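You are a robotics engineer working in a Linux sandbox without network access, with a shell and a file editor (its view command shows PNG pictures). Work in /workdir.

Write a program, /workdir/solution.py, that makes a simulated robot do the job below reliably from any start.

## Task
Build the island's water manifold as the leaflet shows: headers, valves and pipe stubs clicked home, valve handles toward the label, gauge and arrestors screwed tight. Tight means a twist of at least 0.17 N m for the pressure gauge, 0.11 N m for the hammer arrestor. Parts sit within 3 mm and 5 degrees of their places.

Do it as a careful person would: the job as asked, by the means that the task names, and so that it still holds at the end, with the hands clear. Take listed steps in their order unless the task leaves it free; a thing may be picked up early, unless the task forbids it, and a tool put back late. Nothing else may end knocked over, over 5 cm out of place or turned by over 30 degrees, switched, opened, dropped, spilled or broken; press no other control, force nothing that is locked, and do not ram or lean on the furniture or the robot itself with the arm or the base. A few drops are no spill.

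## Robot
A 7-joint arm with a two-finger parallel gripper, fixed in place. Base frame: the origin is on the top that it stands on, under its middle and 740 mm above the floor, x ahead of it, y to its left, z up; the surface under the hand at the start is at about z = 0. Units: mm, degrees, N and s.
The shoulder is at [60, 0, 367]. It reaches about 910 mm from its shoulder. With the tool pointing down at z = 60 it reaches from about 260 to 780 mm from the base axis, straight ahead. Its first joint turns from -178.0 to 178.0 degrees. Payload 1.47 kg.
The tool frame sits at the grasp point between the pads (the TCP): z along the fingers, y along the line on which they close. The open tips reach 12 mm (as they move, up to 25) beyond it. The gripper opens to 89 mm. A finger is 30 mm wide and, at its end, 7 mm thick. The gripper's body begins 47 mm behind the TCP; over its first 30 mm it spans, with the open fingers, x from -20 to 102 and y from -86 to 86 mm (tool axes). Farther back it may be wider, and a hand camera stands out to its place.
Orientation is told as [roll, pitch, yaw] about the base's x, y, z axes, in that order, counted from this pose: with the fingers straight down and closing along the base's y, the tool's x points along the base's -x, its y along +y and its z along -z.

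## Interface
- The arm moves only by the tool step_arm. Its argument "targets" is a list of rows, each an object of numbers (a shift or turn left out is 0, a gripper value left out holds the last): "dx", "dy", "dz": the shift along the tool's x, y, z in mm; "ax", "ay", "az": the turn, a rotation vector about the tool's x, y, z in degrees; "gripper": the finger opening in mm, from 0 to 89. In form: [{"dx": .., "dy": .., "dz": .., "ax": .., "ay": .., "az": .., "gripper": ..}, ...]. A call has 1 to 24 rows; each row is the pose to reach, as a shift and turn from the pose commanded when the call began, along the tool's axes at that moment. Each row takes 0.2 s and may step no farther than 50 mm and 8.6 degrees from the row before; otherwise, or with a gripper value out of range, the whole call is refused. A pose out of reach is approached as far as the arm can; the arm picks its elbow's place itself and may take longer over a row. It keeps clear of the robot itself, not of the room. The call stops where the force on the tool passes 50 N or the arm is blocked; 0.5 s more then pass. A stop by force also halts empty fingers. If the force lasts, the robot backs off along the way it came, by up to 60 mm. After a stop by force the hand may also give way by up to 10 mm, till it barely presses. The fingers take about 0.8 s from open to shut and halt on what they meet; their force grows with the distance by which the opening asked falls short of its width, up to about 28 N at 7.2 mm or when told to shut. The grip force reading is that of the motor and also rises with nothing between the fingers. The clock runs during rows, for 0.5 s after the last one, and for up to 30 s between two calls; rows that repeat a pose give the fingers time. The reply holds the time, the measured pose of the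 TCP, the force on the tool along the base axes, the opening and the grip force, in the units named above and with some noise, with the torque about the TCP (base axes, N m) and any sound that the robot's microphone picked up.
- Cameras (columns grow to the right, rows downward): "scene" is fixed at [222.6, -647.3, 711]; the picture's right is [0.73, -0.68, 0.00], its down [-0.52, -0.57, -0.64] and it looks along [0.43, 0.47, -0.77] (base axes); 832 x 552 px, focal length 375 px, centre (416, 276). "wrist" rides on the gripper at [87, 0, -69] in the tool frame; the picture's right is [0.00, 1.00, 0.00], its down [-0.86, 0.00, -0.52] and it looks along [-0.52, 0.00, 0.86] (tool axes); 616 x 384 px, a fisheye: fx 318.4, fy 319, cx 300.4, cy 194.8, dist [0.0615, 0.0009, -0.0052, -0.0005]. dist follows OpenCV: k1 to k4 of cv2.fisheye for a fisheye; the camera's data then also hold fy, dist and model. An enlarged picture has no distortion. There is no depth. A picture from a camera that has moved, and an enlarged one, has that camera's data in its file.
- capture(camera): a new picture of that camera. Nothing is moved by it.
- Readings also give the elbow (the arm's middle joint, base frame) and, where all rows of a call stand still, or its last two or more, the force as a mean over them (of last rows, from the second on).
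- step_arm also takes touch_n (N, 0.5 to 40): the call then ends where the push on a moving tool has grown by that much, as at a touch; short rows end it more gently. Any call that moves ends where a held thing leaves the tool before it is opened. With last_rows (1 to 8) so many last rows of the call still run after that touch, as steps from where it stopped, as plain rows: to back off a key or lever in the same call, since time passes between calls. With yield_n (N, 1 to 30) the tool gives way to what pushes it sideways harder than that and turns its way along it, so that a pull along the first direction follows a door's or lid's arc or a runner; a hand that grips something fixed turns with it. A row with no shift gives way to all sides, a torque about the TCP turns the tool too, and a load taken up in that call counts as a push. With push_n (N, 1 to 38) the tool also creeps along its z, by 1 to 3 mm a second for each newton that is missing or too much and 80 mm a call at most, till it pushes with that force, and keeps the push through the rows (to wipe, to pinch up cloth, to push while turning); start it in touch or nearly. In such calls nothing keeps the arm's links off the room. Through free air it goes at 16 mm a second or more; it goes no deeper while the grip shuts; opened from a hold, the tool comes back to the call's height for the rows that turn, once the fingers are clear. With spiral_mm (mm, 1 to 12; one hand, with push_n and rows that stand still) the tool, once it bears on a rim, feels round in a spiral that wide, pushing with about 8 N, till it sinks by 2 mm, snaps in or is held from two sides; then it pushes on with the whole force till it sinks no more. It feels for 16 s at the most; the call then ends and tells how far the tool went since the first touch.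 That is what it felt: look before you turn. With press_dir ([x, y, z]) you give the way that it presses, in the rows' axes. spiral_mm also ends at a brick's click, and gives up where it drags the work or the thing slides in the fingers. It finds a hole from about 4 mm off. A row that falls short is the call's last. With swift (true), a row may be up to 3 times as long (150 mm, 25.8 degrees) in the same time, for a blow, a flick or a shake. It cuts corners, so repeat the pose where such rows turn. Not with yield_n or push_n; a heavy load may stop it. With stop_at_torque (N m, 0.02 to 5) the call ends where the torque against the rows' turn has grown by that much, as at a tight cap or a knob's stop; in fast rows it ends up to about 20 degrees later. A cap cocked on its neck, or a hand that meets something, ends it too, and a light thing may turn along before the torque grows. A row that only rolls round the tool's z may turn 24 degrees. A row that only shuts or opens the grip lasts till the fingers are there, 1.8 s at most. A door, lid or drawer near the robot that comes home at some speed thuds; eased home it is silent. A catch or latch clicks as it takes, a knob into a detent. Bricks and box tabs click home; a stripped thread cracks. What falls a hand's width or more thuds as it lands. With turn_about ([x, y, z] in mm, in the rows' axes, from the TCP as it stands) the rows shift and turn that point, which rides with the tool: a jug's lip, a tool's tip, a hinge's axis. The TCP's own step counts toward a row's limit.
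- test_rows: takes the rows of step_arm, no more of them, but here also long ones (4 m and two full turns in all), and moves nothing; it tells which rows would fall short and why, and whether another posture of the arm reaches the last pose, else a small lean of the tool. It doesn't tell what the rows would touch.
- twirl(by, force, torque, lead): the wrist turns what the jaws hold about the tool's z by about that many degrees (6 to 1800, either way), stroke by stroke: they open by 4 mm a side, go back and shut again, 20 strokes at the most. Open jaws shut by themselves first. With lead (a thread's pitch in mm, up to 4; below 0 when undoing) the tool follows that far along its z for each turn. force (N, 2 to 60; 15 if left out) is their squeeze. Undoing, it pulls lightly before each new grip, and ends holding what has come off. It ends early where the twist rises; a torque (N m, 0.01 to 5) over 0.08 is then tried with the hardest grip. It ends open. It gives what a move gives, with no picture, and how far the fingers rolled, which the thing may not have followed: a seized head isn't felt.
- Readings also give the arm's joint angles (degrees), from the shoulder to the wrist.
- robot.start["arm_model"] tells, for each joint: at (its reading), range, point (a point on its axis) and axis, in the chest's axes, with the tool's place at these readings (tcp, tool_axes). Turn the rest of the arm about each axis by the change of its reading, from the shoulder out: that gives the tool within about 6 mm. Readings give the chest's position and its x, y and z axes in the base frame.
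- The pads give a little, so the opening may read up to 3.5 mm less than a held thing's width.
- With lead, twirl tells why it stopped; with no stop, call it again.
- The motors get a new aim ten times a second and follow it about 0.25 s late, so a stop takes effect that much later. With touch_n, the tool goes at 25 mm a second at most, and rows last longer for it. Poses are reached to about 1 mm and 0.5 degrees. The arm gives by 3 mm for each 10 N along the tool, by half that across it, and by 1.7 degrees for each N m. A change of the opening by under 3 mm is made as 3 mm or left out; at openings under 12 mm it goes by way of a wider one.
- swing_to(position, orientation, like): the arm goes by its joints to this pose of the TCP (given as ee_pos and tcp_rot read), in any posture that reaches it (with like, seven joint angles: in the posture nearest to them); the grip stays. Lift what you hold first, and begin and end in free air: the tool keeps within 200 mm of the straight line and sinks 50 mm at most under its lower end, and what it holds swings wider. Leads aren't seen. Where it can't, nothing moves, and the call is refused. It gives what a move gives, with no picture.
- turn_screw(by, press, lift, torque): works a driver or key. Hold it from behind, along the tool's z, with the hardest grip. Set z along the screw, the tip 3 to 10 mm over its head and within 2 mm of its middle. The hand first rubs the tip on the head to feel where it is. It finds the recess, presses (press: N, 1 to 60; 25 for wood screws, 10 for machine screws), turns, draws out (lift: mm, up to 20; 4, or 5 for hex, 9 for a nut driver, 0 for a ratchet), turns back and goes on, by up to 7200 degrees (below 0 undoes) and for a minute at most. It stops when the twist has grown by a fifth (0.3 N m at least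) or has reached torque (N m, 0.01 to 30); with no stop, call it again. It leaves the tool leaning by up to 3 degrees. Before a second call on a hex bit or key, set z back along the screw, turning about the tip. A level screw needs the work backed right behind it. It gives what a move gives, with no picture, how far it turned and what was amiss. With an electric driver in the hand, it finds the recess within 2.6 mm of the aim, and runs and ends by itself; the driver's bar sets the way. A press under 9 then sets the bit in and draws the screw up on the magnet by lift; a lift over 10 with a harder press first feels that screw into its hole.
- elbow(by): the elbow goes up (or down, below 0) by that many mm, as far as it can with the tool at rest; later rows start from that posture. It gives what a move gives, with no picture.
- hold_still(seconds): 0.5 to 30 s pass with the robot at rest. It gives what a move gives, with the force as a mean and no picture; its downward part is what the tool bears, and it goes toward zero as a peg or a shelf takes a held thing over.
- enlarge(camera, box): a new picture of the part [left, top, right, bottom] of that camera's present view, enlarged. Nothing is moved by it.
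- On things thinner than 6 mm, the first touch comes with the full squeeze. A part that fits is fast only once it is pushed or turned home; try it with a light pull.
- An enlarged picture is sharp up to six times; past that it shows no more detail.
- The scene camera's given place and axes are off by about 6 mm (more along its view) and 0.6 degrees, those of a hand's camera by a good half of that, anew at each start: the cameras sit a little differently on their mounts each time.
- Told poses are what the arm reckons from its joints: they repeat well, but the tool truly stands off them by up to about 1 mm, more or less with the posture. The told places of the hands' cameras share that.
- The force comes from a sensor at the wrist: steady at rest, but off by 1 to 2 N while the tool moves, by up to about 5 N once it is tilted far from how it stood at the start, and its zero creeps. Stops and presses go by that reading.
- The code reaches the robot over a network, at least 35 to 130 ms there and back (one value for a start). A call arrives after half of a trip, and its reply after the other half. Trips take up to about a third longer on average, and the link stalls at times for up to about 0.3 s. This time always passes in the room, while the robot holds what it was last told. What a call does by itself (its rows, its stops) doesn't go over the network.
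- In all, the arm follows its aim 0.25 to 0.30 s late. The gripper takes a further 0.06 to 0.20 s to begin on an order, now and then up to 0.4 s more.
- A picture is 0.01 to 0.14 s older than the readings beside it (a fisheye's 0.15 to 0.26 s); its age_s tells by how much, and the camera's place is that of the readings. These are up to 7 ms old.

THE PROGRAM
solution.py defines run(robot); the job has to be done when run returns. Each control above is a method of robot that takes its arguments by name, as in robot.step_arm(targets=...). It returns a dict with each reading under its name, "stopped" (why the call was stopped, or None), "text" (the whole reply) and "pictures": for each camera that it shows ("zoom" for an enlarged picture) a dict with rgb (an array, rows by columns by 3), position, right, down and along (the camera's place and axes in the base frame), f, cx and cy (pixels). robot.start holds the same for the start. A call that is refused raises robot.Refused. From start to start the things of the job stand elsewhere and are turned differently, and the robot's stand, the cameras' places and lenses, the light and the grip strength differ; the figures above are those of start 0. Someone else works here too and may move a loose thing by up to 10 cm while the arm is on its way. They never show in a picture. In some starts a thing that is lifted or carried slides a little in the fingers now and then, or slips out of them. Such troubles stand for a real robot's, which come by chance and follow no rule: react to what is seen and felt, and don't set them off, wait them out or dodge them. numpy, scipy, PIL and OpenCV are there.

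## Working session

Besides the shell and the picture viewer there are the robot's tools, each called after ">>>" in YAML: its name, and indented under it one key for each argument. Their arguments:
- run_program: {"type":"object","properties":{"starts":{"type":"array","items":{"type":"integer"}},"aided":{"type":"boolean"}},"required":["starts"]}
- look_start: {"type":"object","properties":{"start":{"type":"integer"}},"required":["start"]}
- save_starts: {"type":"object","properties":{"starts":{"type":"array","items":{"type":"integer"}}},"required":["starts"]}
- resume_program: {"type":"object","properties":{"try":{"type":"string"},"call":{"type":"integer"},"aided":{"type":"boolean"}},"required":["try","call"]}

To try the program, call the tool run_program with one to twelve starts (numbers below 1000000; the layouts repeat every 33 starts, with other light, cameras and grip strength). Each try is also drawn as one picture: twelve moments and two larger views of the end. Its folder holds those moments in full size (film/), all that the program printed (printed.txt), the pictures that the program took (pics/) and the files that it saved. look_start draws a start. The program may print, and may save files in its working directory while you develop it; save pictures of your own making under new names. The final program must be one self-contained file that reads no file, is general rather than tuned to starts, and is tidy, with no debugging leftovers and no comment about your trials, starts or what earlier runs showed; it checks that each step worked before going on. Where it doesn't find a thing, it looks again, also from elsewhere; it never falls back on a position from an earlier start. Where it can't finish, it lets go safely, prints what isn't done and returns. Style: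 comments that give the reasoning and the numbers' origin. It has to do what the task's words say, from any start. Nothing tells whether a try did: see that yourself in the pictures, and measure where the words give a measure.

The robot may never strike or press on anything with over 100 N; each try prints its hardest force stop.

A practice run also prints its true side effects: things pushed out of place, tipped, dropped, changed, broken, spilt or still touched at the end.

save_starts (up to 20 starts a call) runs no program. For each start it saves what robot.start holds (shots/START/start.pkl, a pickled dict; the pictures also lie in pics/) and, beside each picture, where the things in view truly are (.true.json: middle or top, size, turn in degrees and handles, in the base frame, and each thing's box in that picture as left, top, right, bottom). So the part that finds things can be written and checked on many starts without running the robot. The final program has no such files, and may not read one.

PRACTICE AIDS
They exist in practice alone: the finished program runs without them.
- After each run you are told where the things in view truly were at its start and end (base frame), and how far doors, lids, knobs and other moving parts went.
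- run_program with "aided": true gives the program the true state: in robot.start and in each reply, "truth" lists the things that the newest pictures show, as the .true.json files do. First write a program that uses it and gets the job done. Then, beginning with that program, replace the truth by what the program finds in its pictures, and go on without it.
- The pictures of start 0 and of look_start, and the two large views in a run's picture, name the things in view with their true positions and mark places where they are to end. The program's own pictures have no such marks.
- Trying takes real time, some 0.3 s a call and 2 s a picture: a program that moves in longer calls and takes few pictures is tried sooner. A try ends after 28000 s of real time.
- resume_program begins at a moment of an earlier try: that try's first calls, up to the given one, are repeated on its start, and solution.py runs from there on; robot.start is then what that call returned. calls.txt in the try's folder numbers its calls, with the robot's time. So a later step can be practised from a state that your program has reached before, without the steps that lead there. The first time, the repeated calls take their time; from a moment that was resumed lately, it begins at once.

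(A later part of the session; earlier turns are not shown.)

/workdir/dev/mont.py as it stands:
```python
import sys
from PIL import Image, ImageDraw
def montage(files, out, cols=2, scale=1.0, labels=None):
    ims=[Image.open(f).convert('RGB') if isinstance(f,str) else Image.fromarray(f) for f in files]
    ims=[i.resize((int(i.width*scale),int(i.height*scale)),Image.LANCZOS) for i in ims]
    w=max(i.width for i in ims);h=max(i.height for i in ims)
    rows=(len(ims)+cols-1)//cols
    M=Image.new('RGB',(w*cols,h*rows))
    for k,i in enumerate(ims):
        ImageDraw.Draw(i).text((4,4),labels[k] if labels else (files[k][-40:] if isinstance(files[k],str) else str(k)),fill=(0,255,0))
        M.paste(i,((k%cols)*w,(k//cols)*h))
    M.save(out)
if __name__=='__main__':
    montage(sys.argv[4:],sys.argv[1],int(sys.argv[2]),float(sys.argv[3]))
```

View /tmp/a.png

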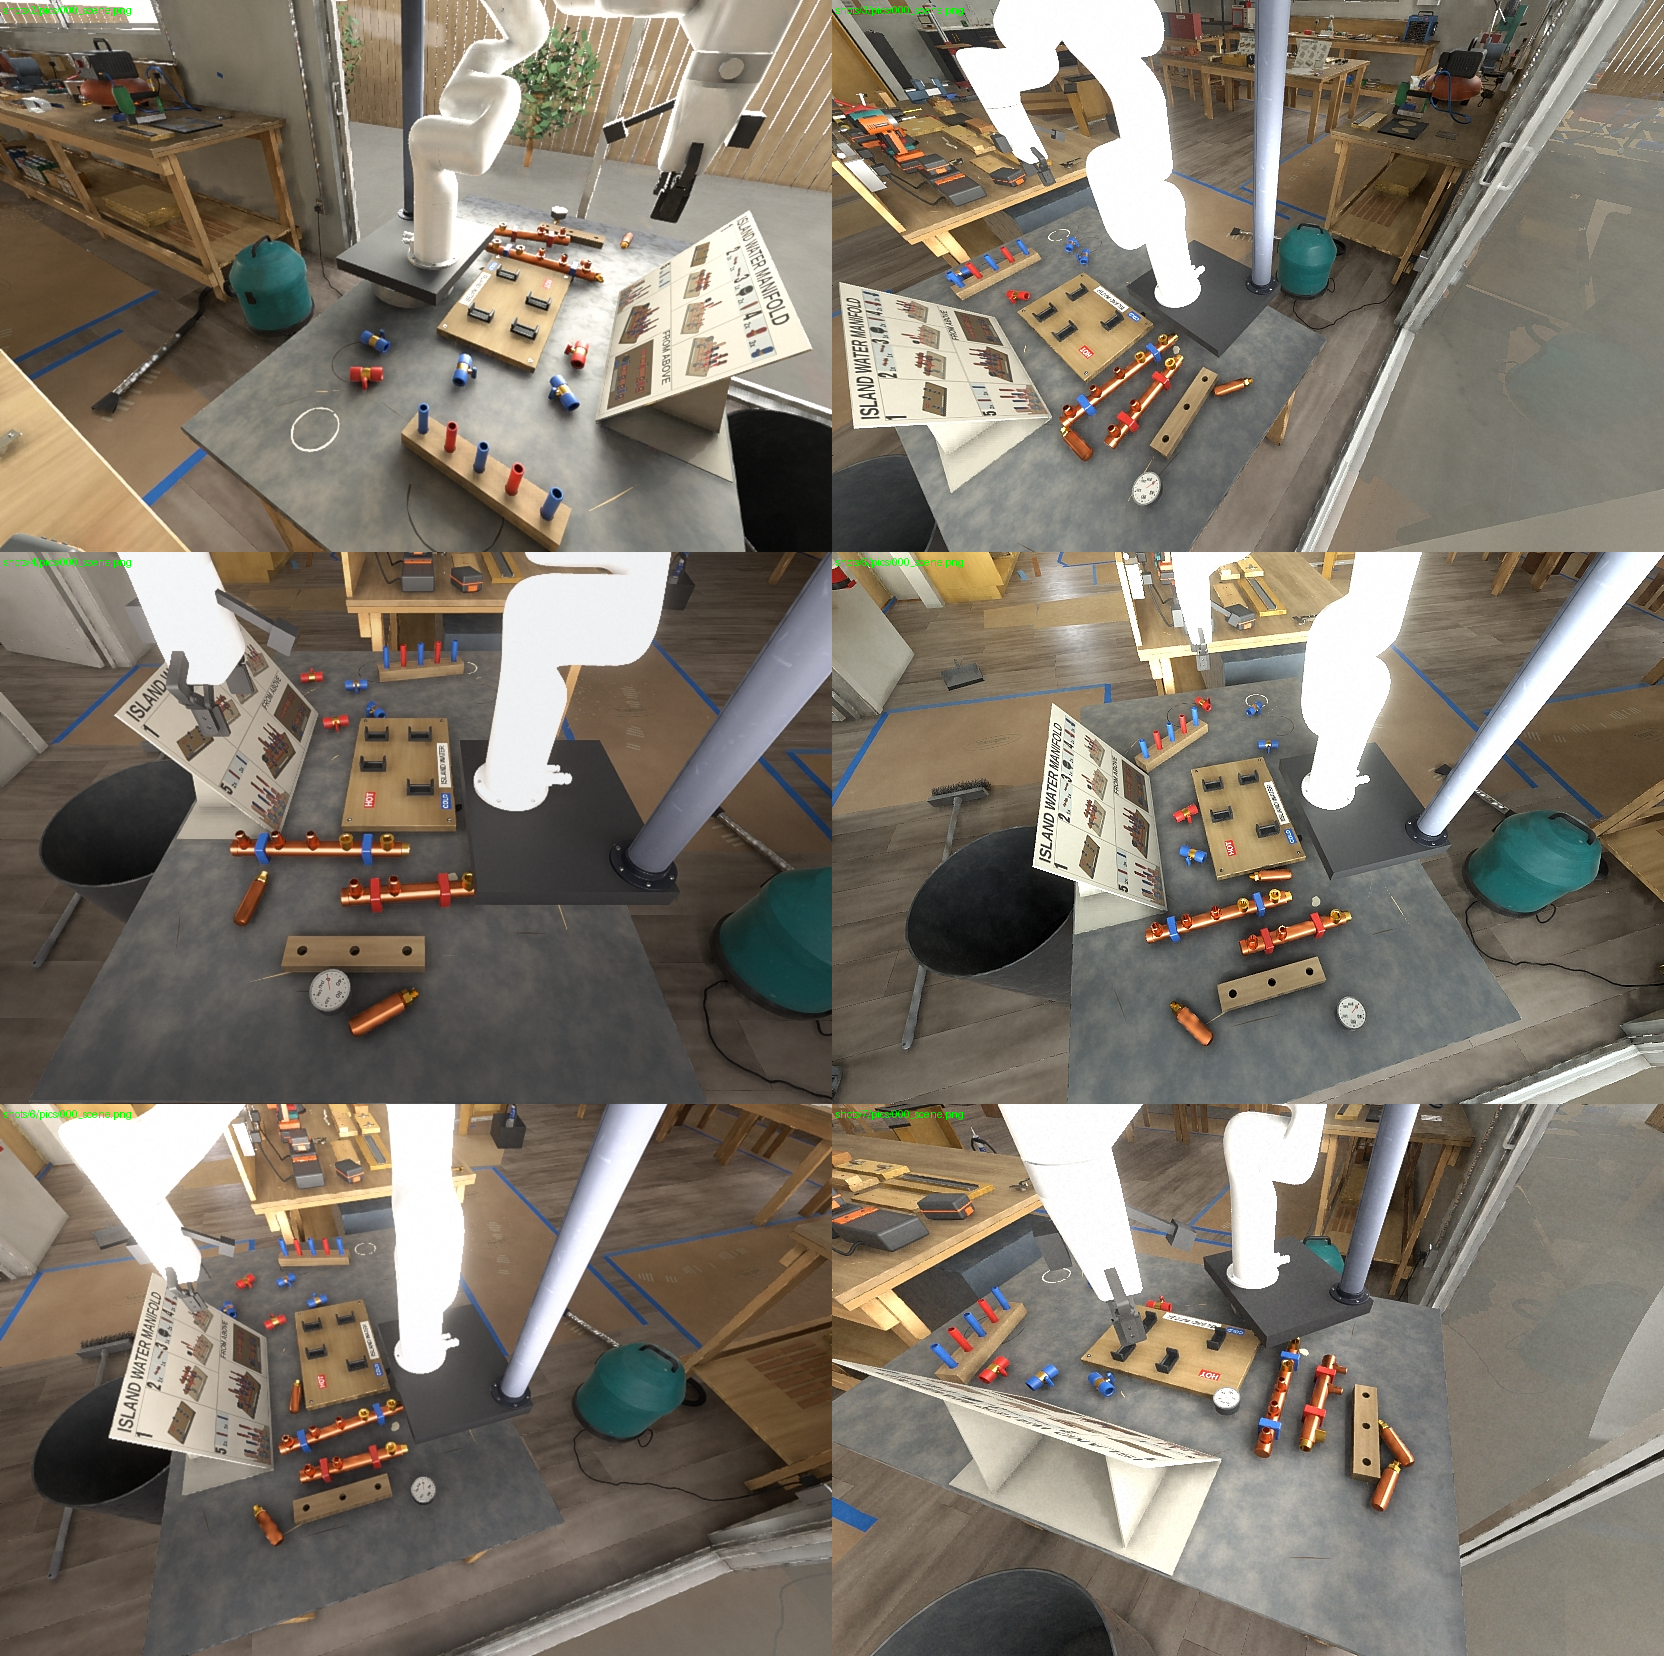

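View /tmp/b.png

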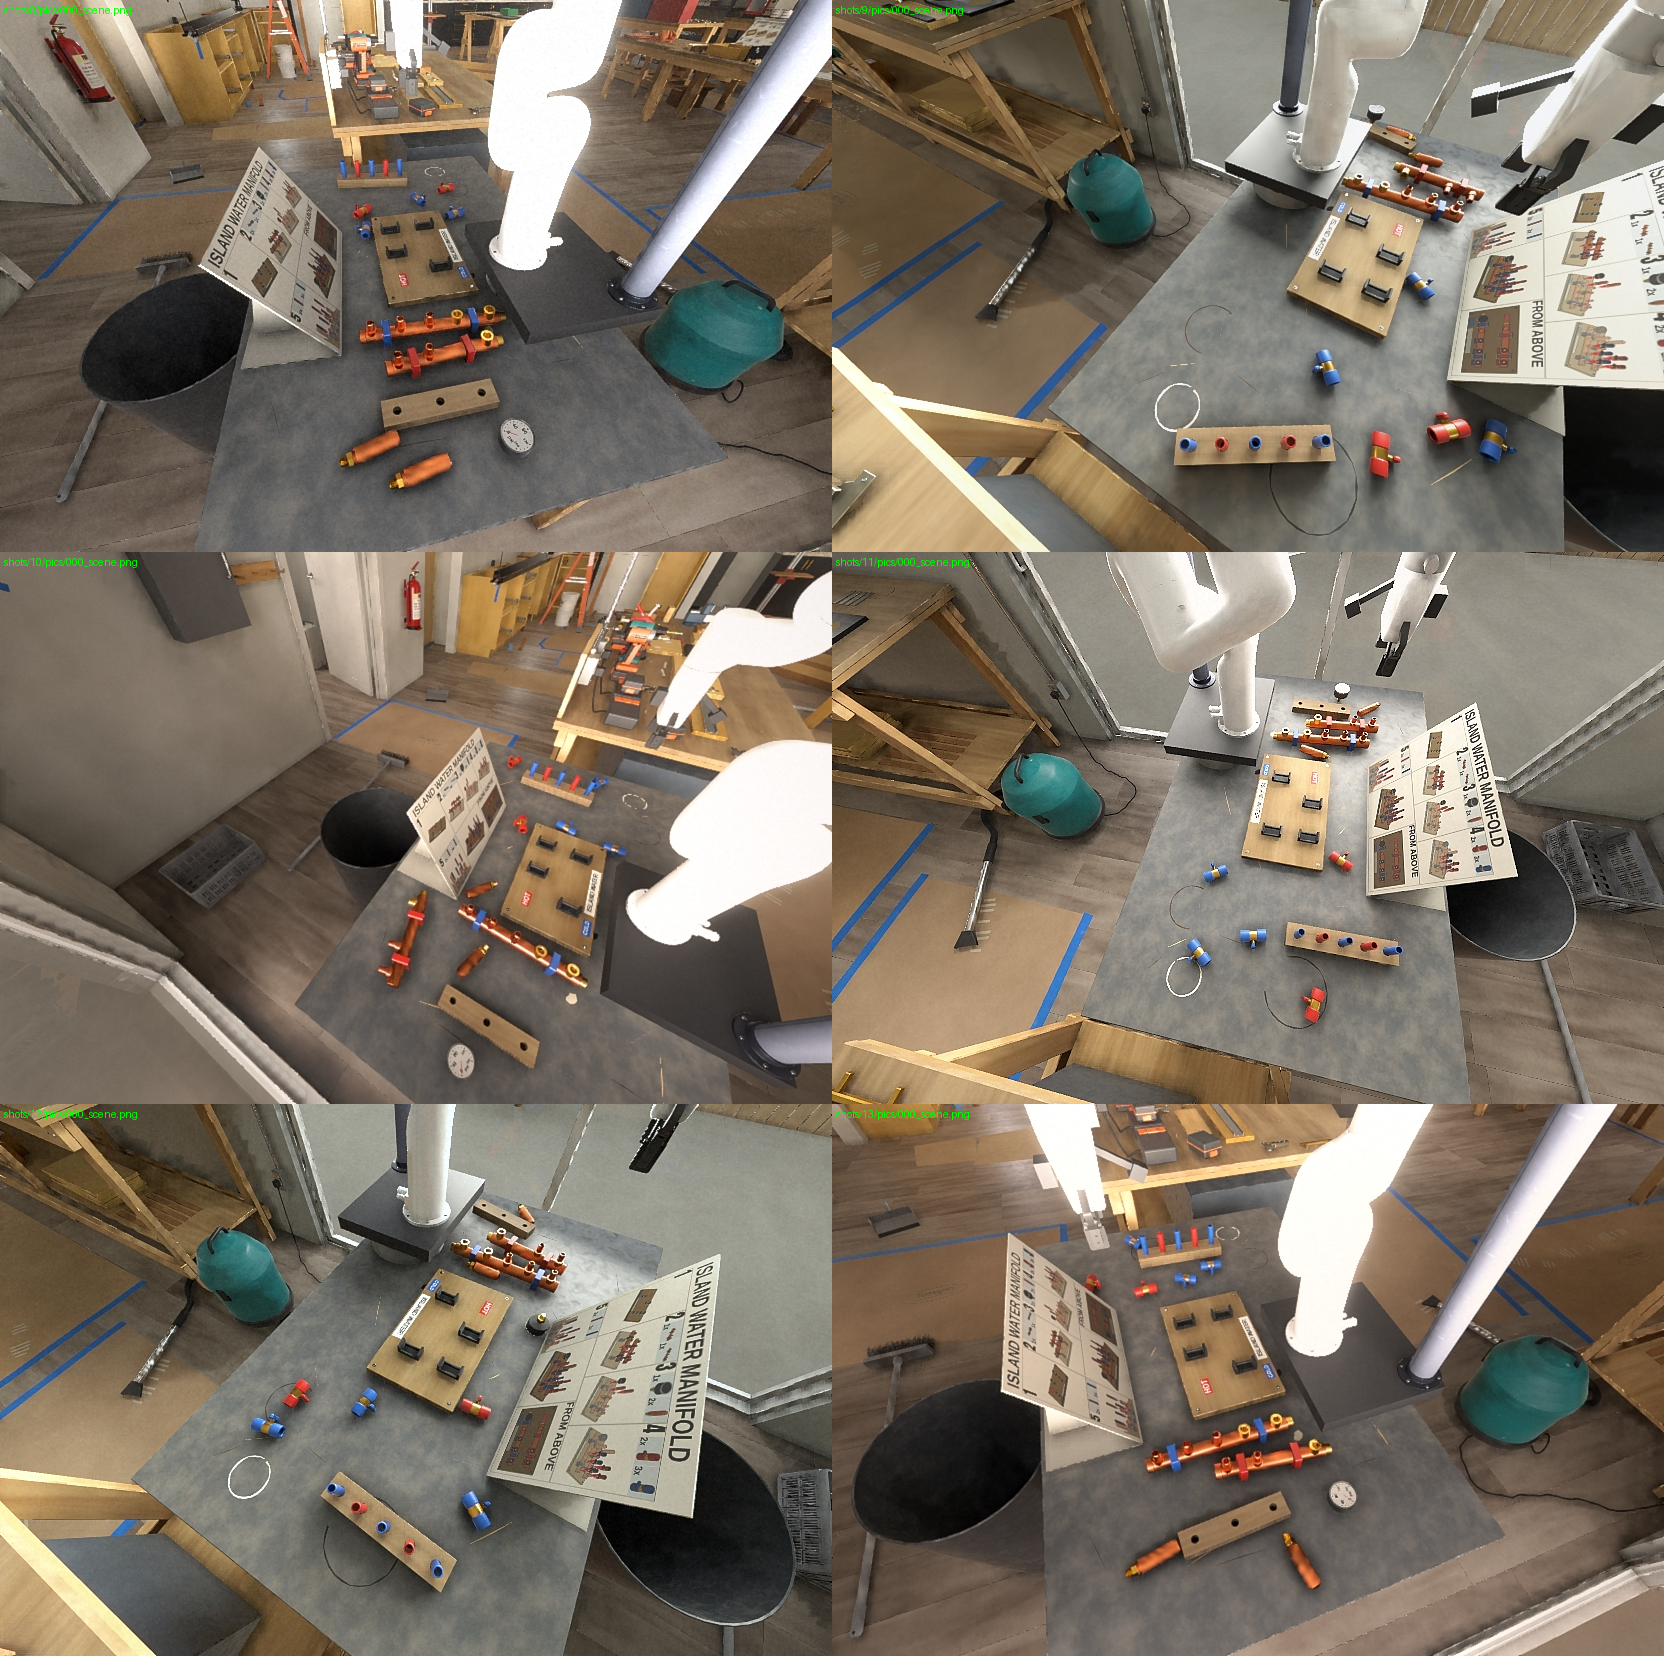

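>>> save_starts:
  starts: [20,21,22,23,24,25,26,27,28,29,30,31,32,33,34,35,66,67]

```text
shots/20: start.pkl, pics/000_scene.true.json, pics/000_wrist.true.json
shots/21: start.pkl, pics/000_scene.true.json, pics/000_wrist.true.json
shots/22: start.pkl, pics/000_scene.true.json, pics/000_wrist.true.json
shots/23: start.pkl, pics/000_scene.true.json, pics/000_wrist.true.json
shots/24: start.pkl, pics/000_scene.true.json, pics/000_wrist.true.json
shots/25: start.pkl, pics/000_scene.true.json, pics/000_wrist.true.json
shots/26: start.pkl, pics/000_scene.true.json, pics/000_wrist.true.json
shots/27: start.pkl, pics/000_scene.true.json, pics/000_wrist.true.json
shots/28: start.pkl, pics/000_scene.true.json, pics/000_wrist.true.json
shots/29: start.pkl, pics/000_scene.true.json, pics/000_wrist.true.json
shots/30: start.pkl, pics/000_scene.true.json, pics/000_wrist.true.json
shots/31: start.pkl, pics/000_scene.true.json, pics/000_wrist.true.json
shots/32: start.pkl, pics/000_scene.true.json, pics/000_wrist.true.json
shots/33: start.pkl, pics/000_scene.true.json, pics/000_wrist.true.json
shots/34: start.pkl, pics/000_scene.true.json, pics/000_wrist.true.json
shots/35: start.pkl, pics/000_scene.true.json, pics/000_wrist.true.json
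shots/66: start.pkl, pics/000_scene.true.json, pics/000_wrist.true.json
shots/67: start.pkl, pics/000_scene.true.json, pics/000_wrist.true.json
```

```bash
cd /workdir && cat > solution.py <<'E'
import numpy as np
def run(robot):
    print([a for a in dir(robot) if not a.startswith('_')])
    for t in robot.start.get('truth',[]): print(t)
    r=robot.enlarge(camera='scene',box=[290,115,480,340])
    print(r.keys(), r['text'])
    r=robot.enlarge(camera='scene',box=[170,250,370,440])
    r=robot.enlarge(camera='scene',box=[150,170,310,290])
    r=robot.step_arm(targets=[{'dx':0,'dy':-40,'dz':0}])
    print(r.keys(), r['text'], r['pictures'].keys())
    r=robot.capture(camera='wrist')
    print(r.keys(), r['text'], r['pictures'].keys())
    r=robot.test_rows(targets=[{'dx':0,'dy':-40,'dz':0},{'dx':-700,'dy':-40,'dz':0}])
    print(r)
    r=robot.hold_still(seconds=0.5)
    print(r)
E
```

```text
(no output)
```

>>> run_program:
  starts: [0]
  aided: true

```text
start 0: the program ran to its end; ended at 2 s after 7 calls; force stops 0; side effects: none; picture: runs/004_start0/film.png
truly, at the start (base frame, mm): cold header middle [355.0, 150.0, 31.0], turned -2.0 degrees; hot header middle [281.0, 221.0, 31.0], turned -4.0 degrees; hammer arrestor middle [294.0, 121.0, 12.0], turned -80.0 degrees; hammer arrestor middle [464.0, 254.0, 13.0], turned -53.0 degrees; pressure gauge middle [353.0, 407.0, 26.0], turned -11.0 degrees; blue valve middle [415.0, -298.0, 13.0], turned 64.0 degrees; blue valve middle [280.0, -329.0, 13.0], turned -110.0 degrees; blue valve middle [412.0, -233.0, 13.0], turned 144.0 degrees; red valve middle [543.0, -411.0, 13.0], turned -157.0 degrees; red valve middle [396.0, -110.0, 13.0], turned -5.0 degrees; blue pipe stub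 middle [118.0, -429.0, 48.0], turned -102.0 degrees; blue pipe stub middle [216.0, -450.0, 48.0], turned -102.0 degrees; blue pipe stub middle [314.0, -471.0, 48.0], turned -102.0 degrees; red pipe stub middle [167.0, -439.0, 48.0], turned -102.0 degrees; red pipe stub middle [265.0, -460.0, 48.0], turned -102.0 degrees; gauge holder middle [310.0, 315.0, 12.0], turned -90.0 degrees
truly, at the end (base frame, mm): cold header middle [355.0, 150.0, 31.0], turned -2.0 degrees; hot header middle [281.0, 221.0, 31.0], turned -4.0 degrees; hammer arrestor middle [294.0, 121.0, 12.0], turned -80.0 degrees; hammer arrestor middle [464.0, 254.0, 13.0], turned -53.0 degrees; pressure gauge middle [353.0, 407.0, 26.0], turned -11.0 degrees; blue valve middle [415.0, -298.0, 13.0], turned 64.0 degrees; blue valve middle [280.0, -329.0, 13.0], turned -110.0 degrees; blue valve middle [412.0, -233.0, 13.0], turned 144.0 degrees; red valve middle [543.0, -411.0, 13.0], turned -157.0 degrees; red valve middle [396.0, -110.0, 13.0], turned -5.0 degrees; blue pipe stub middle [118.0, -429.0, 48.0], turned -102.0 degrees; blue pipe stub middle [216.0, -450.0, 48.0], turned -102.0 degrees; blue pipe stub middle [314.0, -471.0, 48.0], turned -102.0 degrees; red pipe stub middle [167.0, -439.0, 48.0], turned -102.0 degrees; red pipe stub middle [265.0, -460.0, 48.0], turned -102.0 degrees; manifold leaflet middle [564.0, -126.0, 133.0], turned -90.0 degrees
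 'gripper_force': 0.0, 'joint angles': [58.8, -37.4, -33.6, 139.5, -20.5, 74.0, -143.2], 'elbow': [11.1, -138.0, 626.1], 'chest position': [-0.2, 0.0, 366.9], 'chest axes': [[1.0, 0.0, 0.0], [0.0, 1.0, 0.0], [0.0, 0.0, 1.0]], 'truth': [{'name': 'cold header', 'centre': [355.0, 150.0, 31.0], 'size': [308.0, 40.0, 62.0], 'yaw': -2.0, 'tilt': 0, 'foot_top_z': [0.0, 62.0]}, {'name': 'hot header', 'centre': [281.0, 221.0, 31.0], 'size': [236.0, 40.0, 62.0], 'yaw': -4.0, 'tilt': 0, 'foot_top_z': [0.0, 62.0]}, {'name': 'hammer arrestor', 'centre': [294.0, 121.0, 12.0], 'size': [25.0, 25.0, 98.0], 'yaw': -80.0, 'tilt': 90, 'foot_top_z': [-6.0, 30.0]}, {'name': 'hammer arrestor', 'centre': [464.0, 254.0, 13.0], 'size': [25.0, 25.0, 98.0], 'yaw': -53.0, 'tilt': 90, 'foot_top_z': [0.0, 25.0]}, {'name': 'pressure gauge', 'centre': [353.0, 407.0, 26.0], 'size': [50.0, 50.0, 51.0], 'yaw': -11.0, 'tilt': 0, 'foot_top_z': [0.0, 51.0]}, {'name': 'blue valve', 'centre': [415.0, -298.0, 13.0], 'size': [28.0, 40.0, 60.0], 'yaw': 64.0, 'tilt': 90, 'foot_top_z': [-2.0, 29.0]}, {'name': 'blue valve', 'centre': [280.0, -329.0, 13.0], 'size': [28.0, 40.0, 60.0], 'yaw': -110.0, 'tilt': 90, 'foot_top_z': [-2.0, 29.0]}, {'name': 'blue valve', 'centre': [412.0, -233.0, 13.0], 'size': [28.0, 40.0, 60.0], 'yaw': 144.0, 'tilt': 90, 'foot_top_z': [-2.0, 29.0]}, {'name': 'red valve', 'centre': [543.0, -411.0, 13.0], 'size': [28.0, 40.0, 60.0], 'yaw': -157.0, 'tilt': 90, 'foot_top_z': [-2.0, 29.0]}, {'name': 'red valve', 'centre': [396.0, -110.0, 13.0], 'size': [28.0, 40.0, 60.0], 'yaw': -5.0, 'tilt': 90, 'foot_top_z': [-2.0, 29.0]}, {'name': 'blue pipe stub', 'centre': [118.0, -429.0, 48.0], 'size': [16.0, 16.0, 80.0], 'yaw': -102.0, 'tilt': 0, 'foot_top_z': [8.0, 88.0]}, {'name': 'blue pipe stub', 'centre':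 [216.0, -450.0, 48.0], 'size': [16.0, 16.0, 80.0], 'yaw': -102.0, 'tilt': 0, 'foot_top_z': [8.0, 88.0]}, {'name': 'blue pipe stub', 'centre': [314.0, -471.0, 48.0], 'size': [16.0, 16.0, 80.0], 'yaw': -102.0, 'tilt': 0, 'foot_top_z': [8.0, 88.0]}, {'name': 'red pipe stub', 'centre': [167.0, -439.0, 48.0], 'size': [16.0, 16.0, 80.0], 'yaw': -102.0, 'tilt': 0, 'foot_top_z': [8.0, 88.0]}, {'name': 'red pipe stub', 'centre': [265.0, -460.0, 48.0], 'size': [16.0, 16.0, 80.0], 'yaw': -102.0, 'tilt': 0, 'foot_top_z': [8.0, 88.0]}, {'name': 'manifold leaflet', 'centre': [564.0, -126.0, 133.0], 'size': [420.0, 193.0, 265.0], 'yaw': -90.0, 'tilt': 0, 'foot_top_z': [0.0, 265.0]}], 'pictures': {}}
```

```bash
cd /workdir && ls -R runs/004_start0 | head -40; cut -c1-700 runs/004_start0/printed.txt | grep -v "^{'name"; cat runs/004_start0/calls.txt | cut -c1-200; python3 - <<'E'
import json,pickle,os
import numpy as np
for s in list(range(36))+[66,67]:
    th={}
    d=pickle.load(open(f'shots/{s}/start.pkl','rb'))
    for c in('scene','wrist'):
        for t in json.load(open(f'shots/{s}/pics/000_{c}.true.json'))['things']:
            th[(t['name'],tuple(t['centre']))]=t
    o=f"{s}: "
    ab={'cold header':'C','hot header':'H','hammer arrestor':'A','pressure gauge':'G','manifold leaflet':'L','blue valve':'v','red valve':'v'}
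    for k,t in sorted(th.items()):
        if t['name'] in ab:
            c=t['centre']
            a=ab[t['name']]
            if a=='v': o+=f" v{int(np.hypot(c[0],c[1]))}"+(f"/t{t['tilt']}z{c[2]:.0f}" if t['tilt']!=90 or c[2]!=13 else '')
            elif a=='A': o+=f" A{int(np.hypot(c[0],c[1]))}"+(f"/t{t['tilt']}" if t['tilt']!=90 else '')
            else: o+=f" {a}({c[0]:.0f},{c[1]:.0f},y{t['yaw']:.0f}"+(f",T{t['tilt']})" if t['tilt'] else ')')
        elif t['name'] not in('blue pipe stub','red pipe stub','gauge holder','pipe holder'): o+=' ??'+t['name']
        elif 'stub' in t['name'] and (t['tilt'] or t['centre'][2]!=48): o+=' STUB!'
    st=[np.hypot(*t['centre'][:2]) for t in th.values() if 'stub' in t['name']]
    print(o, 'S',int(min(st)) if st else None,int(max(st)) if st else None)
E
```

```text
runs/004_start0:
calls.txt
film
film.png
pics
printed.txt
solution.py

runs/004_start0/film:
00_0s.png
01_0s.png
02_0s.png
03_0s.png
04_0s.png
05_0s.png
06_2s.png
07_2s.png
08_2s.png
09_2s.png
10_2s.png
11_2s.png

runs/004_start0/pics:
000_scene.json
000_scene.png
000_wrist.json
000_wrist.png
001_zoom.json
001_zoom.png
002_zoom.json
002_zoom.png
003_zoom.json
003_zoom.png
005_wrist.json
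005_wrist.png
['Refused', 'start']
dict_keys(['stopped', 'text', '2.45 times; it has an f, cx and cy of its own', 'truth', 'pictures']) 2.45 times; it has an f, cx and cy of its own
dict_keys(['stopped', 'text', 't', 'ee_pos', 'tcp_rot', 'force', 'torque', 'width', 'gripper_force', 'joint angles', 'elbow', "joints allow a turn about the tool's z of", 'chest position', 'chest axes', 'truth', 'pictures']) t: 1.0
ee_pos: [367.1, 94.7, 354.9]
tcp_rot: [0.2, 0.0, -0.1]
force: [0.0, -0.2, -0.1]
torque: [0.03, 0.0, 0.0]
width: 88.7
gripper_force: 0.2
joint angles: [58.7, -37.6, -33.7, 139.6, -20.5, 74.0, -143.2]
elbow: [9.8, -137.9, 626.0]
joints allow a turn about the tool's z of: [350.0, -90.0]
chest position: [-0.2, 0.0, 366.9]
chest axes: [[1.0, 0.0, 0.0], [0.0, 1.0, 0.0], [0.0, 0.0, 1.0]] dict_keys([])
dict_keys(['stopped', 'text', 'taken', 'truth', 'pictures']) taken dict_keys(['wrist'])
{'stopped': None, 'text': 'would fall short: row 2 (row 2: joint 7 at its end (1 is at the shoulder); short by 329.0 mm and 0.0 degrees; no clear posture reaches the last pose from here)', 'would fall short': 'row 2 (row 2: joint 7 at its end (1 is at the shoulder); short by 329.0 mm and 0.0 degrees; no clear posture reaches the last pose from here)', 'truth': [{'name': 'cold header', 'centre': [355.0, 150.0, 31.0], 'size': [308.0, 40.0, 62.0], 'yaw': -2.0, 'tilt': 0, 'foot_top_z': [0.0, 62.0]}, {'name': 'hot header', 'centre': [281.0, 221.0, 31.0], 'size': [236.0, 40.0, 62.0], 'yaw': -4.0, 'tilt': 0, 'foot_top_z': [0.0, 62.0]}, {'name': 'hammer arrestor', 'centre': [294.0, 121.0, 12.0], 'si
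{'stopped': None, 'text': 't: 2.2\nee_pos: [367.3, 95.8, 355.0]\ntcp_rot: [0.0, 0.0, 0.0]\nforce: [0.0, 0.2, 0.0]\nmean force: [-0.05, 0.01, -0.05]\ntorque: [-0.03, 0.0, 0.0]\nwidth: 88.7\ngripper_force: 0.0\njoint angles: [58.8, -37.4, -33.6, 139.5, -20.5, 74.0, -143.2]\nelbow: [11.1, -138.0, 626.1]\nchest position: [-0.2, 0.0, 366.9]\nchest axes: [[1.0, 0.0, 0.0], [0.0, 1.0, 0.0], [0.0, 0.0, 1.0]]', 't': 2.2, 'ee_pos': [367.3, 95.8, 355.0], 'tcp_rot': [0.0, 0.0, 0.0], 'force': [0.0, 0.2, 0.0], 'mean force': [-0.05, 0.01, -0.05], 'torque': [-0.03, 0.0, 0.0], 'width': 88.7, 'gripper_force': 0.0, 'joint angles': [58.8, -37.4, -33.6, 139.5, -20.5, 74.0, -143.2], 'elbow': [11.1, -138.0, 626.1],
1 0.1 s enlarge
2 0.1 s enlarge
3 0.2 s enlarge
4 1.0 s step_arm
5 1.1 s capture
6 1.1 s test_rows
7 2.2 s hold_still
0:  v432 v473 v510 C(355,150,y-2) A317 A528 H(281,221,y-4) G(353,407,y-11) v410 v681 S 444 566
1:  v272 v562 v530 C(264,206,y5) A407 A540 H(281,291,y-5) L(577,-112,y-90) G(315,505,y-64,T180) v428 v605 S 523 634
2:  v237 v326 v449 C(258,241,y0) A492 A695 H(201,374,y14) L(576,22,y-90) G(250,549,y127) v336 v426 S 440 586
3:  v579 v484 v826 C(292,40,y-5) A310 A458 H(294,130,y7) G(411,277,y-62) v569 v729 S 662 753
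4:  v502 v639 C(389,77,y-1) A432 A516 H(222,165,y5) L(574,-170,y-90) G(331,328,y63) v531 v771 S 634 661
5:  v486 v307 v411 C(372,212,y2) A281 A608 H(232,285,y2) G(196,452,y-16) v612 v407 S 526 570
6:  v484 v634 v702 C(275,101,y6) A386 A539 H(271,197,y0) L(549,-56,y-89) G(147,307,y33) v536 v744 S 614 737
7:  v489 v473 v575 C(140,290,y47) A487 A550 H(80,354,y-136,T90) L(527,292,y-45) G(259,284,y120) v297/t90z15 v664 S 674 740
8:  v337 v467 v483 C(278,105,y-2) A511 A534 H(273,175,y4) G(215,352,y104) v491 v554 S 622 742
9:  v534 v439 v717 C(287,60,y3) A435 A422 H(360,178,y-2,T90) L(579,-148,y-89) G(116,407,y-151) v680 v665 S 655 693
10:  v277 v614 v386 C(302,179,y-4) A462 A438 H(546,292,y102,T90) G(333,448,y-106) v460 v763 S 515 642
11:  v450 v653 v625 C(319,58,y4) A306 A536 H(383,134,y4) L(574,-220,y-90) G(372,283,y-1) v777 v538 S 642 757
12:  v646 v548 v754 C(294,7,y-2) A254 A381 H(330,89,y-8) L(571,-308,y-90) G(445,-132,y97,T180) v568 v566 S 723 828
13:  v459 v469 v720 C(322,150,y1) A481 A591 H(237,220,y-6) L(574,-120,y-90) G(150,336,y-101) v547 v689 S 535 631
14:  v686 v555 v532 C(348,143,y-4) A385 A676 H(398,234,y-1,T90) G(227,390,y-17) v379 v424 S 569 672
15:  v445 v536 v651 C(286,54,y-2) A500 A528 H(380,176,y-16) L(570,-172,y-93) G(179,345,y85) v705 v768 S 652 768
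16:  v580 v341 v616 C(232,283,y13) A632 A602 H(277,402,y2) L(567,38,y-94) G(151,487,y12) v232 v626 S 446 565
17:  v589 v473 v764 C(287,52,y4) A329/t0 A352 H(216,347,y-168,T90) G(469,161,y-116) v368 v714 S 605 736
18:  v640 v499 v421 C(302,111,y7) A512 A575 H(412,214,y-6,T90) L(574,-120,y-90) G(187,377,y-178) v368 v674 S 540 628
19:  v449 v491 v697 C(266,120,y1) A488 A440 H(239,204,y1) G(166,293,y-40) v463 v588 S 606 697
20:  v660 v536 v543 C(450,31,y-179) A359 A524 H(466,130,y-178,T90) L(574,-220,y-90) G(379,286,y172) v817 v683 S 698 796
21:  v448 v421 v492 C(331,497,y1) A776 A488 H(400,580,y-177,T90) L(574,230,y-90) G(335,769,y157) v424 v331 S 268 425
22:  v815 v592 v585 C(394,-184,y-90) A228 A515 H(574,143,y118,T90) G(389,233,y-96) v516 v657 S 691 768
23:  v376 v542 v529 C(278,29,y8) A484 A534 H(235,135,y-3) L(561,-246,y-92) G(174,292,y2) v797 v703 S 666 753
24:  v500 v714 v486 C(169,310,y-13) A345 A561 H(323,99,y10) G(222,-16,y13) v558 v781 S 605 707
25:  v297 v400 v618 C(264,251,y2) A542 A498 H(511,337,y178,T90) L(557,57,y-84) G(417,541,y61) v602 v659 S 412 563
26:  v381 v728 v754 C(352,97,y-2) A373 A523 H(257,187,y5) L(553,-169,y-89) G(453,208,y2) v501 v726 S 565 635
27:  v703 v412 v689 C(359,90,y0) A398 A347 H(211,171,y-7) L(576,-189,y-92) G(338,340,y-36) v306 v499 S 535 617
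28:  v410 v646 v743 C(281,64,y4) A405 A444 H(264,168,y4) L(579,-174,y-91) G(470,261,y119) v518 v454 S 562 656
29:  v506 v418 v642 C(347,145,y5) A417 A545 H(273,215,y0) L(574,-141,y-92) G(273,406,y-143) v243 v708 S 566 666
30:  v421 v609 v648 C(488,151,y173) A382 A328 H(406,355,y-180,T90) L(554,-174,y-84) G(247,107,y79) v520 v535 S 646 705
31:  v637 v443 v721 C(241,211,y1) A510 A585 H(226,310,y-12) L(574,-70,y-90) G(443,463,y114) v517 v561 S 350 464
32:  v698 v503 v647 C(288,113,y5) A564 A542 H(276,231,y-12) G(326,379,y-140) v359 v592 S 569 672
33:  v432 v473 v510 C(355,150,y-2) A317 A528 H(281,221,y-4) L(564,-126,y-90) G(353,407,y-11) v410 v681 S 444 566
34:  v272 v562 v530 C(264,206,y5) A407 A540 H(281,291,y-5) L(577,-112,y-90) G(315,505,y-64,T180) v428 v605 S 523 634
35:  v237 v327 v449 C(258,241,y0) A492 A695 H(201,374,y14) L(576,23,y-90) G(250,549,y127) v336 v426 S 440 586
66:  v432 v473 v510 C(355,150,y-2) A317 A528 H(281,221,y-4) L(564,-126,y-90) G(353,407,y-11) v410 v681 S 444 566
67:  v272 v562 v530 C(264,206,y5) A407 A540 H(281,291,y-5) L(577,-112,y-90) G(315,505,y-64,T180) v428 v605 S 523 634
```

```bash
cd /workdir && python3 dev/mont.py /tmp/a.png 3 1 runs/004_start0/pics/00{1,2,3}_zoom.png; python3 -c "
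from PIL import Image
print(Image.open('/tmp/a.png').size, Image.open('runs/004_start0/film.png').size)"; cat runs/004_start0/pics/001_zoom.json
```

```text
(2496, 552) (1280, 1000)
{"position": [222.6, -647.3, 711.0], "right": [0.7345, -0.6787, 0.0], "down": [-0.5223, -0.5652, -0.6385], "along": [0.4333, 0.4689, -0.7696], "f": 919.9, "cx": 492.1, "cy": 395.0, "age_s": 0.025}
```

View /tmp/a.png

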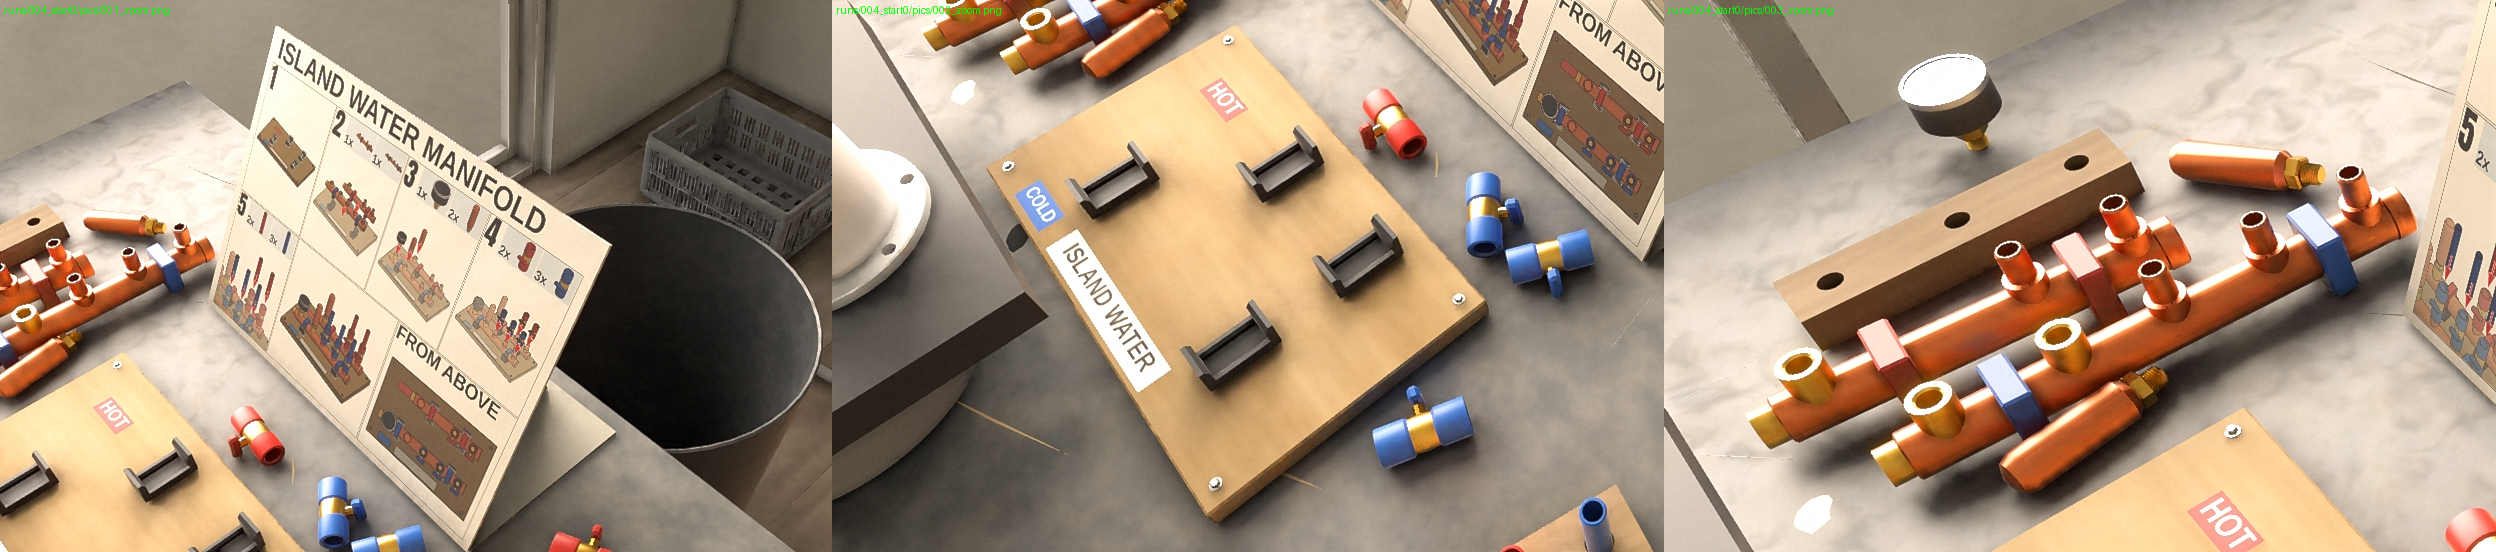

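View /workdir/runs/004_start0/film.png

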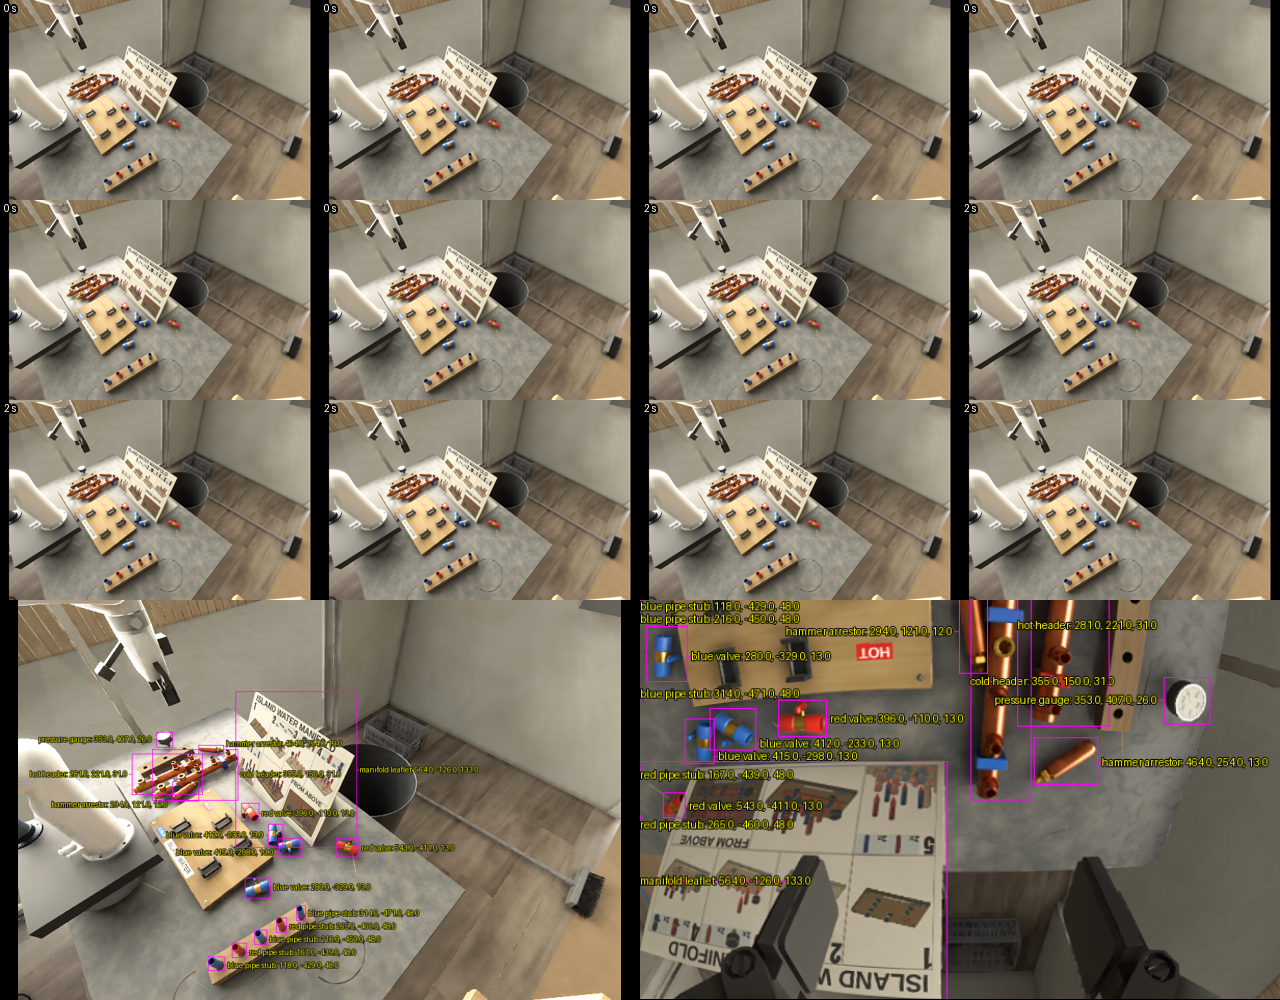

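```bash
cd /workdir && cat > dev/base0.py <<'E'
import numpy as np, cv2
from scipy.spatial.transform import Rotation as Rot
R0=np.diag([-1.,1,-1])
def rot_of(rpy): return Rot.from_euler('xyz',rpy,degrees=True).as_matrix()@R0
def rpy_of(R): return Rot.from_matrix(R@R0).as_euler('xyz',degrees=True)
class Arm:
    def __init__(s,robot):
        s.robot=robot; s.last=robot.start
        s.p=np.array(robot.start['ee_pos']); s.R=rot_of(robot.start['tcp_rot'])
    def note(s,r):
        s.last=r; s.p=np.array(r['ee_pos']); s.R=rot_of(r['tcp_rot'])
        return r
    def go(s,p,R=None,grip=None,step=45,turn=8,hold=0,**kw):
        R=s.R if R is None else R; p=np.array(p,float)
        for _ in range(5):
            d=s.R.T@(p-s.p); w=Rot.from_matrix(s.R.T@R).as_rotvec(degrees=True)
            n=int(max(1,np.ceil(np.linalg.norm(d)/step),np.ceil(np.linalg.norm(w)/turn)))
            rows=[dict(zip(('dx','dy','dz','ax','ay','az'),map(float,np.r_[d,w]*min(1,(i+1)/n)))) for i in range(min(n+hold,24))]
            if grip is not None:
                for r in rows: r['gripper']=grip
            r=s.note(s.robot.step_arm(targets=rows,**kw))
            if n<=24 or r['stopped']: break
        return r
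    def show(s,tag=''):
        r=s.last
        print(tag,{k:v for k,v in r.items() if k not in('text','truth','pictures','chest position','chest axes','arm_model')})
E
cat dev/base0.py > solution.py; cat >> solution.py <<'E'
def run(robot):
    a=Arm(robot)
    a.go([400,-126,300],rot_of([0,-25,0]),hold=2); a.show()
    robot.capture(camera='wrist')
    for box in ([60,0,330,170],[280,0,550,170],[60,130,330,300],[280,130,550,300]):
        robot.enlarge(camera='wrist',box=box)
    a.go([300,-150,200],rot_of([0,25,0]),hold=2); a.show()
    robot.capture(camera='wrist')
    robot.enlarge(camera='wrist',box=[150,80,450,270])
    a.go([340,190,200],rot_of([0,25,0]),hold=2); a.show()
    robot.capture(camera='wrist')
    robot.enlarge(camera='wrist',box=[150,80,450,270])
    a.go([280,-329,120],rot_of([0,0,0]),hold=2); a.show()
    robot.capture(camera='wrist')
    a.go([280,-329,30],rot_of([0,0,0]),hold=2); a.show()
    robot.capture(camera='wrist')
    robot.enlarge(camera='wrist',box=[200,80,400,270])
    robot.enlarge(camera='scene',box=[270,310,400,420])
E
```

```text
(no output)
```

>>> run_program:
  starts: [0]

```text
start 0: the program ran to its end; ended at 13 s after 18 calls; force stops 0; side effects: none; picture: runs/005_start0/film.png
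truly, at the start (base frame, mm): cold header middle [355.0, 150.0, 31.0], turned -2.0 degrees; hot header middle [281.0, 221.0, 31.0], turned -4.0 degrees; hammer arrestor middle [294.0, 121.0, 12.0], turned -80.0 degrees; hammer arrestor middle [464.0, 254.0, 13.0], turned -53.0 degrees; pressure gauge middle [353.0, 407.0, 26.0], turned -11.0 degrees; blue valve middle [415.0, -298.0, 13.0], turned 64.0 degrees; blue valve middle [280.0, -329.0, 13.0], turned -110.0 degrees; blue valve middle [412.0, -233.0, 13.0], turned 144.0 degrees; red valve middle [543.0, -411.0, 13.0], turned -157.0 degrees; red valve middle [396.0, -110.0, 13.0], turned -5.0 degrees; blue pipe stub middle [118.0, -429.0, 48.0], turned -102.0 degrees; blue pipe stub middle [216.0, -450.0, 48.0], turned -102.0 degrees; blue pipe stub middle [314.0, -471.0, 48.0], turned -102.0 degrees; red pipe stub middle [167.0, -439.0, 48.0], turned -102.0 degrees; red pipe stub middle [265.0, -460.0, 48.0], turned -102.0 degrees; gauge holder middle [310.0, 315.0, 12.0], turned -90.0 degrees
truly, at the end (base frame, mm): cold header middle [355.0, 150.0, 31.0], turned -2.0 degrees; hot header middle [281.0, 221.0, 31.0], turned -4.0 degrees; hammer arrestor middle [294.0, 121.0, 12.0], turned -80.0 degrees; hammer arrestor middle [464.0, 254.0, 13.0], turned -53.0 degrees; pressure gauge middle [353.0, 407.0, 26.0], turned -11.0 degrees; blue valve middle [415.0, -298.0, 13.0], turned 64.0 degrees; blue valve middle [280.0, -329.0, 13.0], turned -110.0 degrees; blue valve middle [412.0, -233.0, 13.0], turned 144.0 degrees; red valve middle [543.0, -411.0, 13.0], turned -157.0 degrees; red valve middle [396.0, -110.0, 13.0], turned -5.0 degrees; blue pipe stub middle [118.0, -429.0, 48.0], turned -102.0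 degrees; blue pipe stub middle [216.0, -450.0, 48.0], turned -102.0 degrees; blue pipe stub middle [314.0, -471.0, 48.0], turned -102.0 degrees; red pipe stub middle [167.0, -439.0, 48.0], turned -102.0 degrees; red pipe stub middle [265.0, -460.0, 48.0], turned -102.0 degrees; pipe holder middle [216.0, -450.0, 15.0], turned -102.0 degrees
 {'stopped': None, 't': 2.2, 'ee_pos': [399.6, -126.4, 300.3], 'tcp_rot': [0.3, -24.9, -0.1], 'force': [0.0, 0.1, -0.3], 'mean force': [0.4, -0.6, -0.21], 'torque': [-0.01, -0.02, -0.01], 'width': 88.7, 'gripper_force': 0.0, 'joint angles': [32.7, -60.2, -56.9, 157.0, -55.8, 50.0, -164.0], 'elbow': [-118.0, -167.1, 538.0], "joints allow a turn about the tool's z of": [360.0, -20.0]}
 {'stopped': None, 't': 5.0, 'ee_pos': [300.3, -150.4, 199.7], 'tcp_rot': [-0.2, 25.0, -0.1], 'force': [-0.2, 0.2, 0.0], 'mean force': [-0.29, -0.01, -0.08], 'torque': [-0.03, -0.03, 0.01], 'width': 88.7, 'gripper_force': 0.0, 'joint angles': [61.3, -41.9, -81.4, 141.3, -44.4, 83.0, -167.0], 'elbow': [14.2, -191.1, 589.9], "joints allow a turn about the tool's z of": [360.0, -20.0]}
 {'stopped': None, 't': 7.8, 'ee_pos': [340.3, 190.5, 199.2], 'tcp_rot': [-0.2, 24.9, -0.1], 'force': [-0.1, 0.0, 0.0], 'mean force': [0.07, 0.64, -0.05], 'torque': [0.01, -0.02, 0.0], 'width': 88.7, 'gripper_force': 0.1, 'joint angles': [126.4, -30.2, -96.1, 133.6, -17.6, 66.4, -134.4], 'elbow': [191.9, -91.9, 617.2], "joints allow a turn about the tool's z of": [330.0, -70.0]}
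 {'stopped': None, 't': 11.3, 'ee_pos': [284.6, -284.6, 126.2], 'tcp_rot': [-0.2, 2.3, -1.8], 'force': [-0.1, 0.0, 0.2], 'torque': [-0.01, -0.01, 0.0], 'width': 88.7, 'gripper_force': 0.0, 'joint angles': [41.7, -105.5, -85.0, 142.6, -95.7, 107.6, -175.3], 'elbow': [-116.9, -227.9, 293.0], 'out of reach, approached as far as the arm can': 'row 12 (row 12: joint 7 at its end (1 is at the shoulder); short by 45.0 mm and 3.0 degrees)', "joints allow a turn about the tool's z of": [350.0, 0.0]}
 {'stopped': None, 't': 12.6, 'ee_pos': [284.5, -296.9, 106.5], 'tcp_rot': [-0.8, 2.0, -3.2], 'force': [0.1, 0.0, -0.3], 'torque': [0.0, 0.01, 0.0], 'width': 88.7, 'gripper_force': 0.0, 'joint angles': [42.1, -72.1, -96.3, 141.3, -83.9, 74.3, -175.2], 'elbow': [-113.0, -227.0, 452.0], 'out of reach, approached as far as the arm can': 'row 1 (row 1: joint 7 at its end (1 is at the shoulder); short by 12.0 mm and 2.0 degrees)', "joints allow a turn about the tool's z of": [360.0, 0.0]}
```

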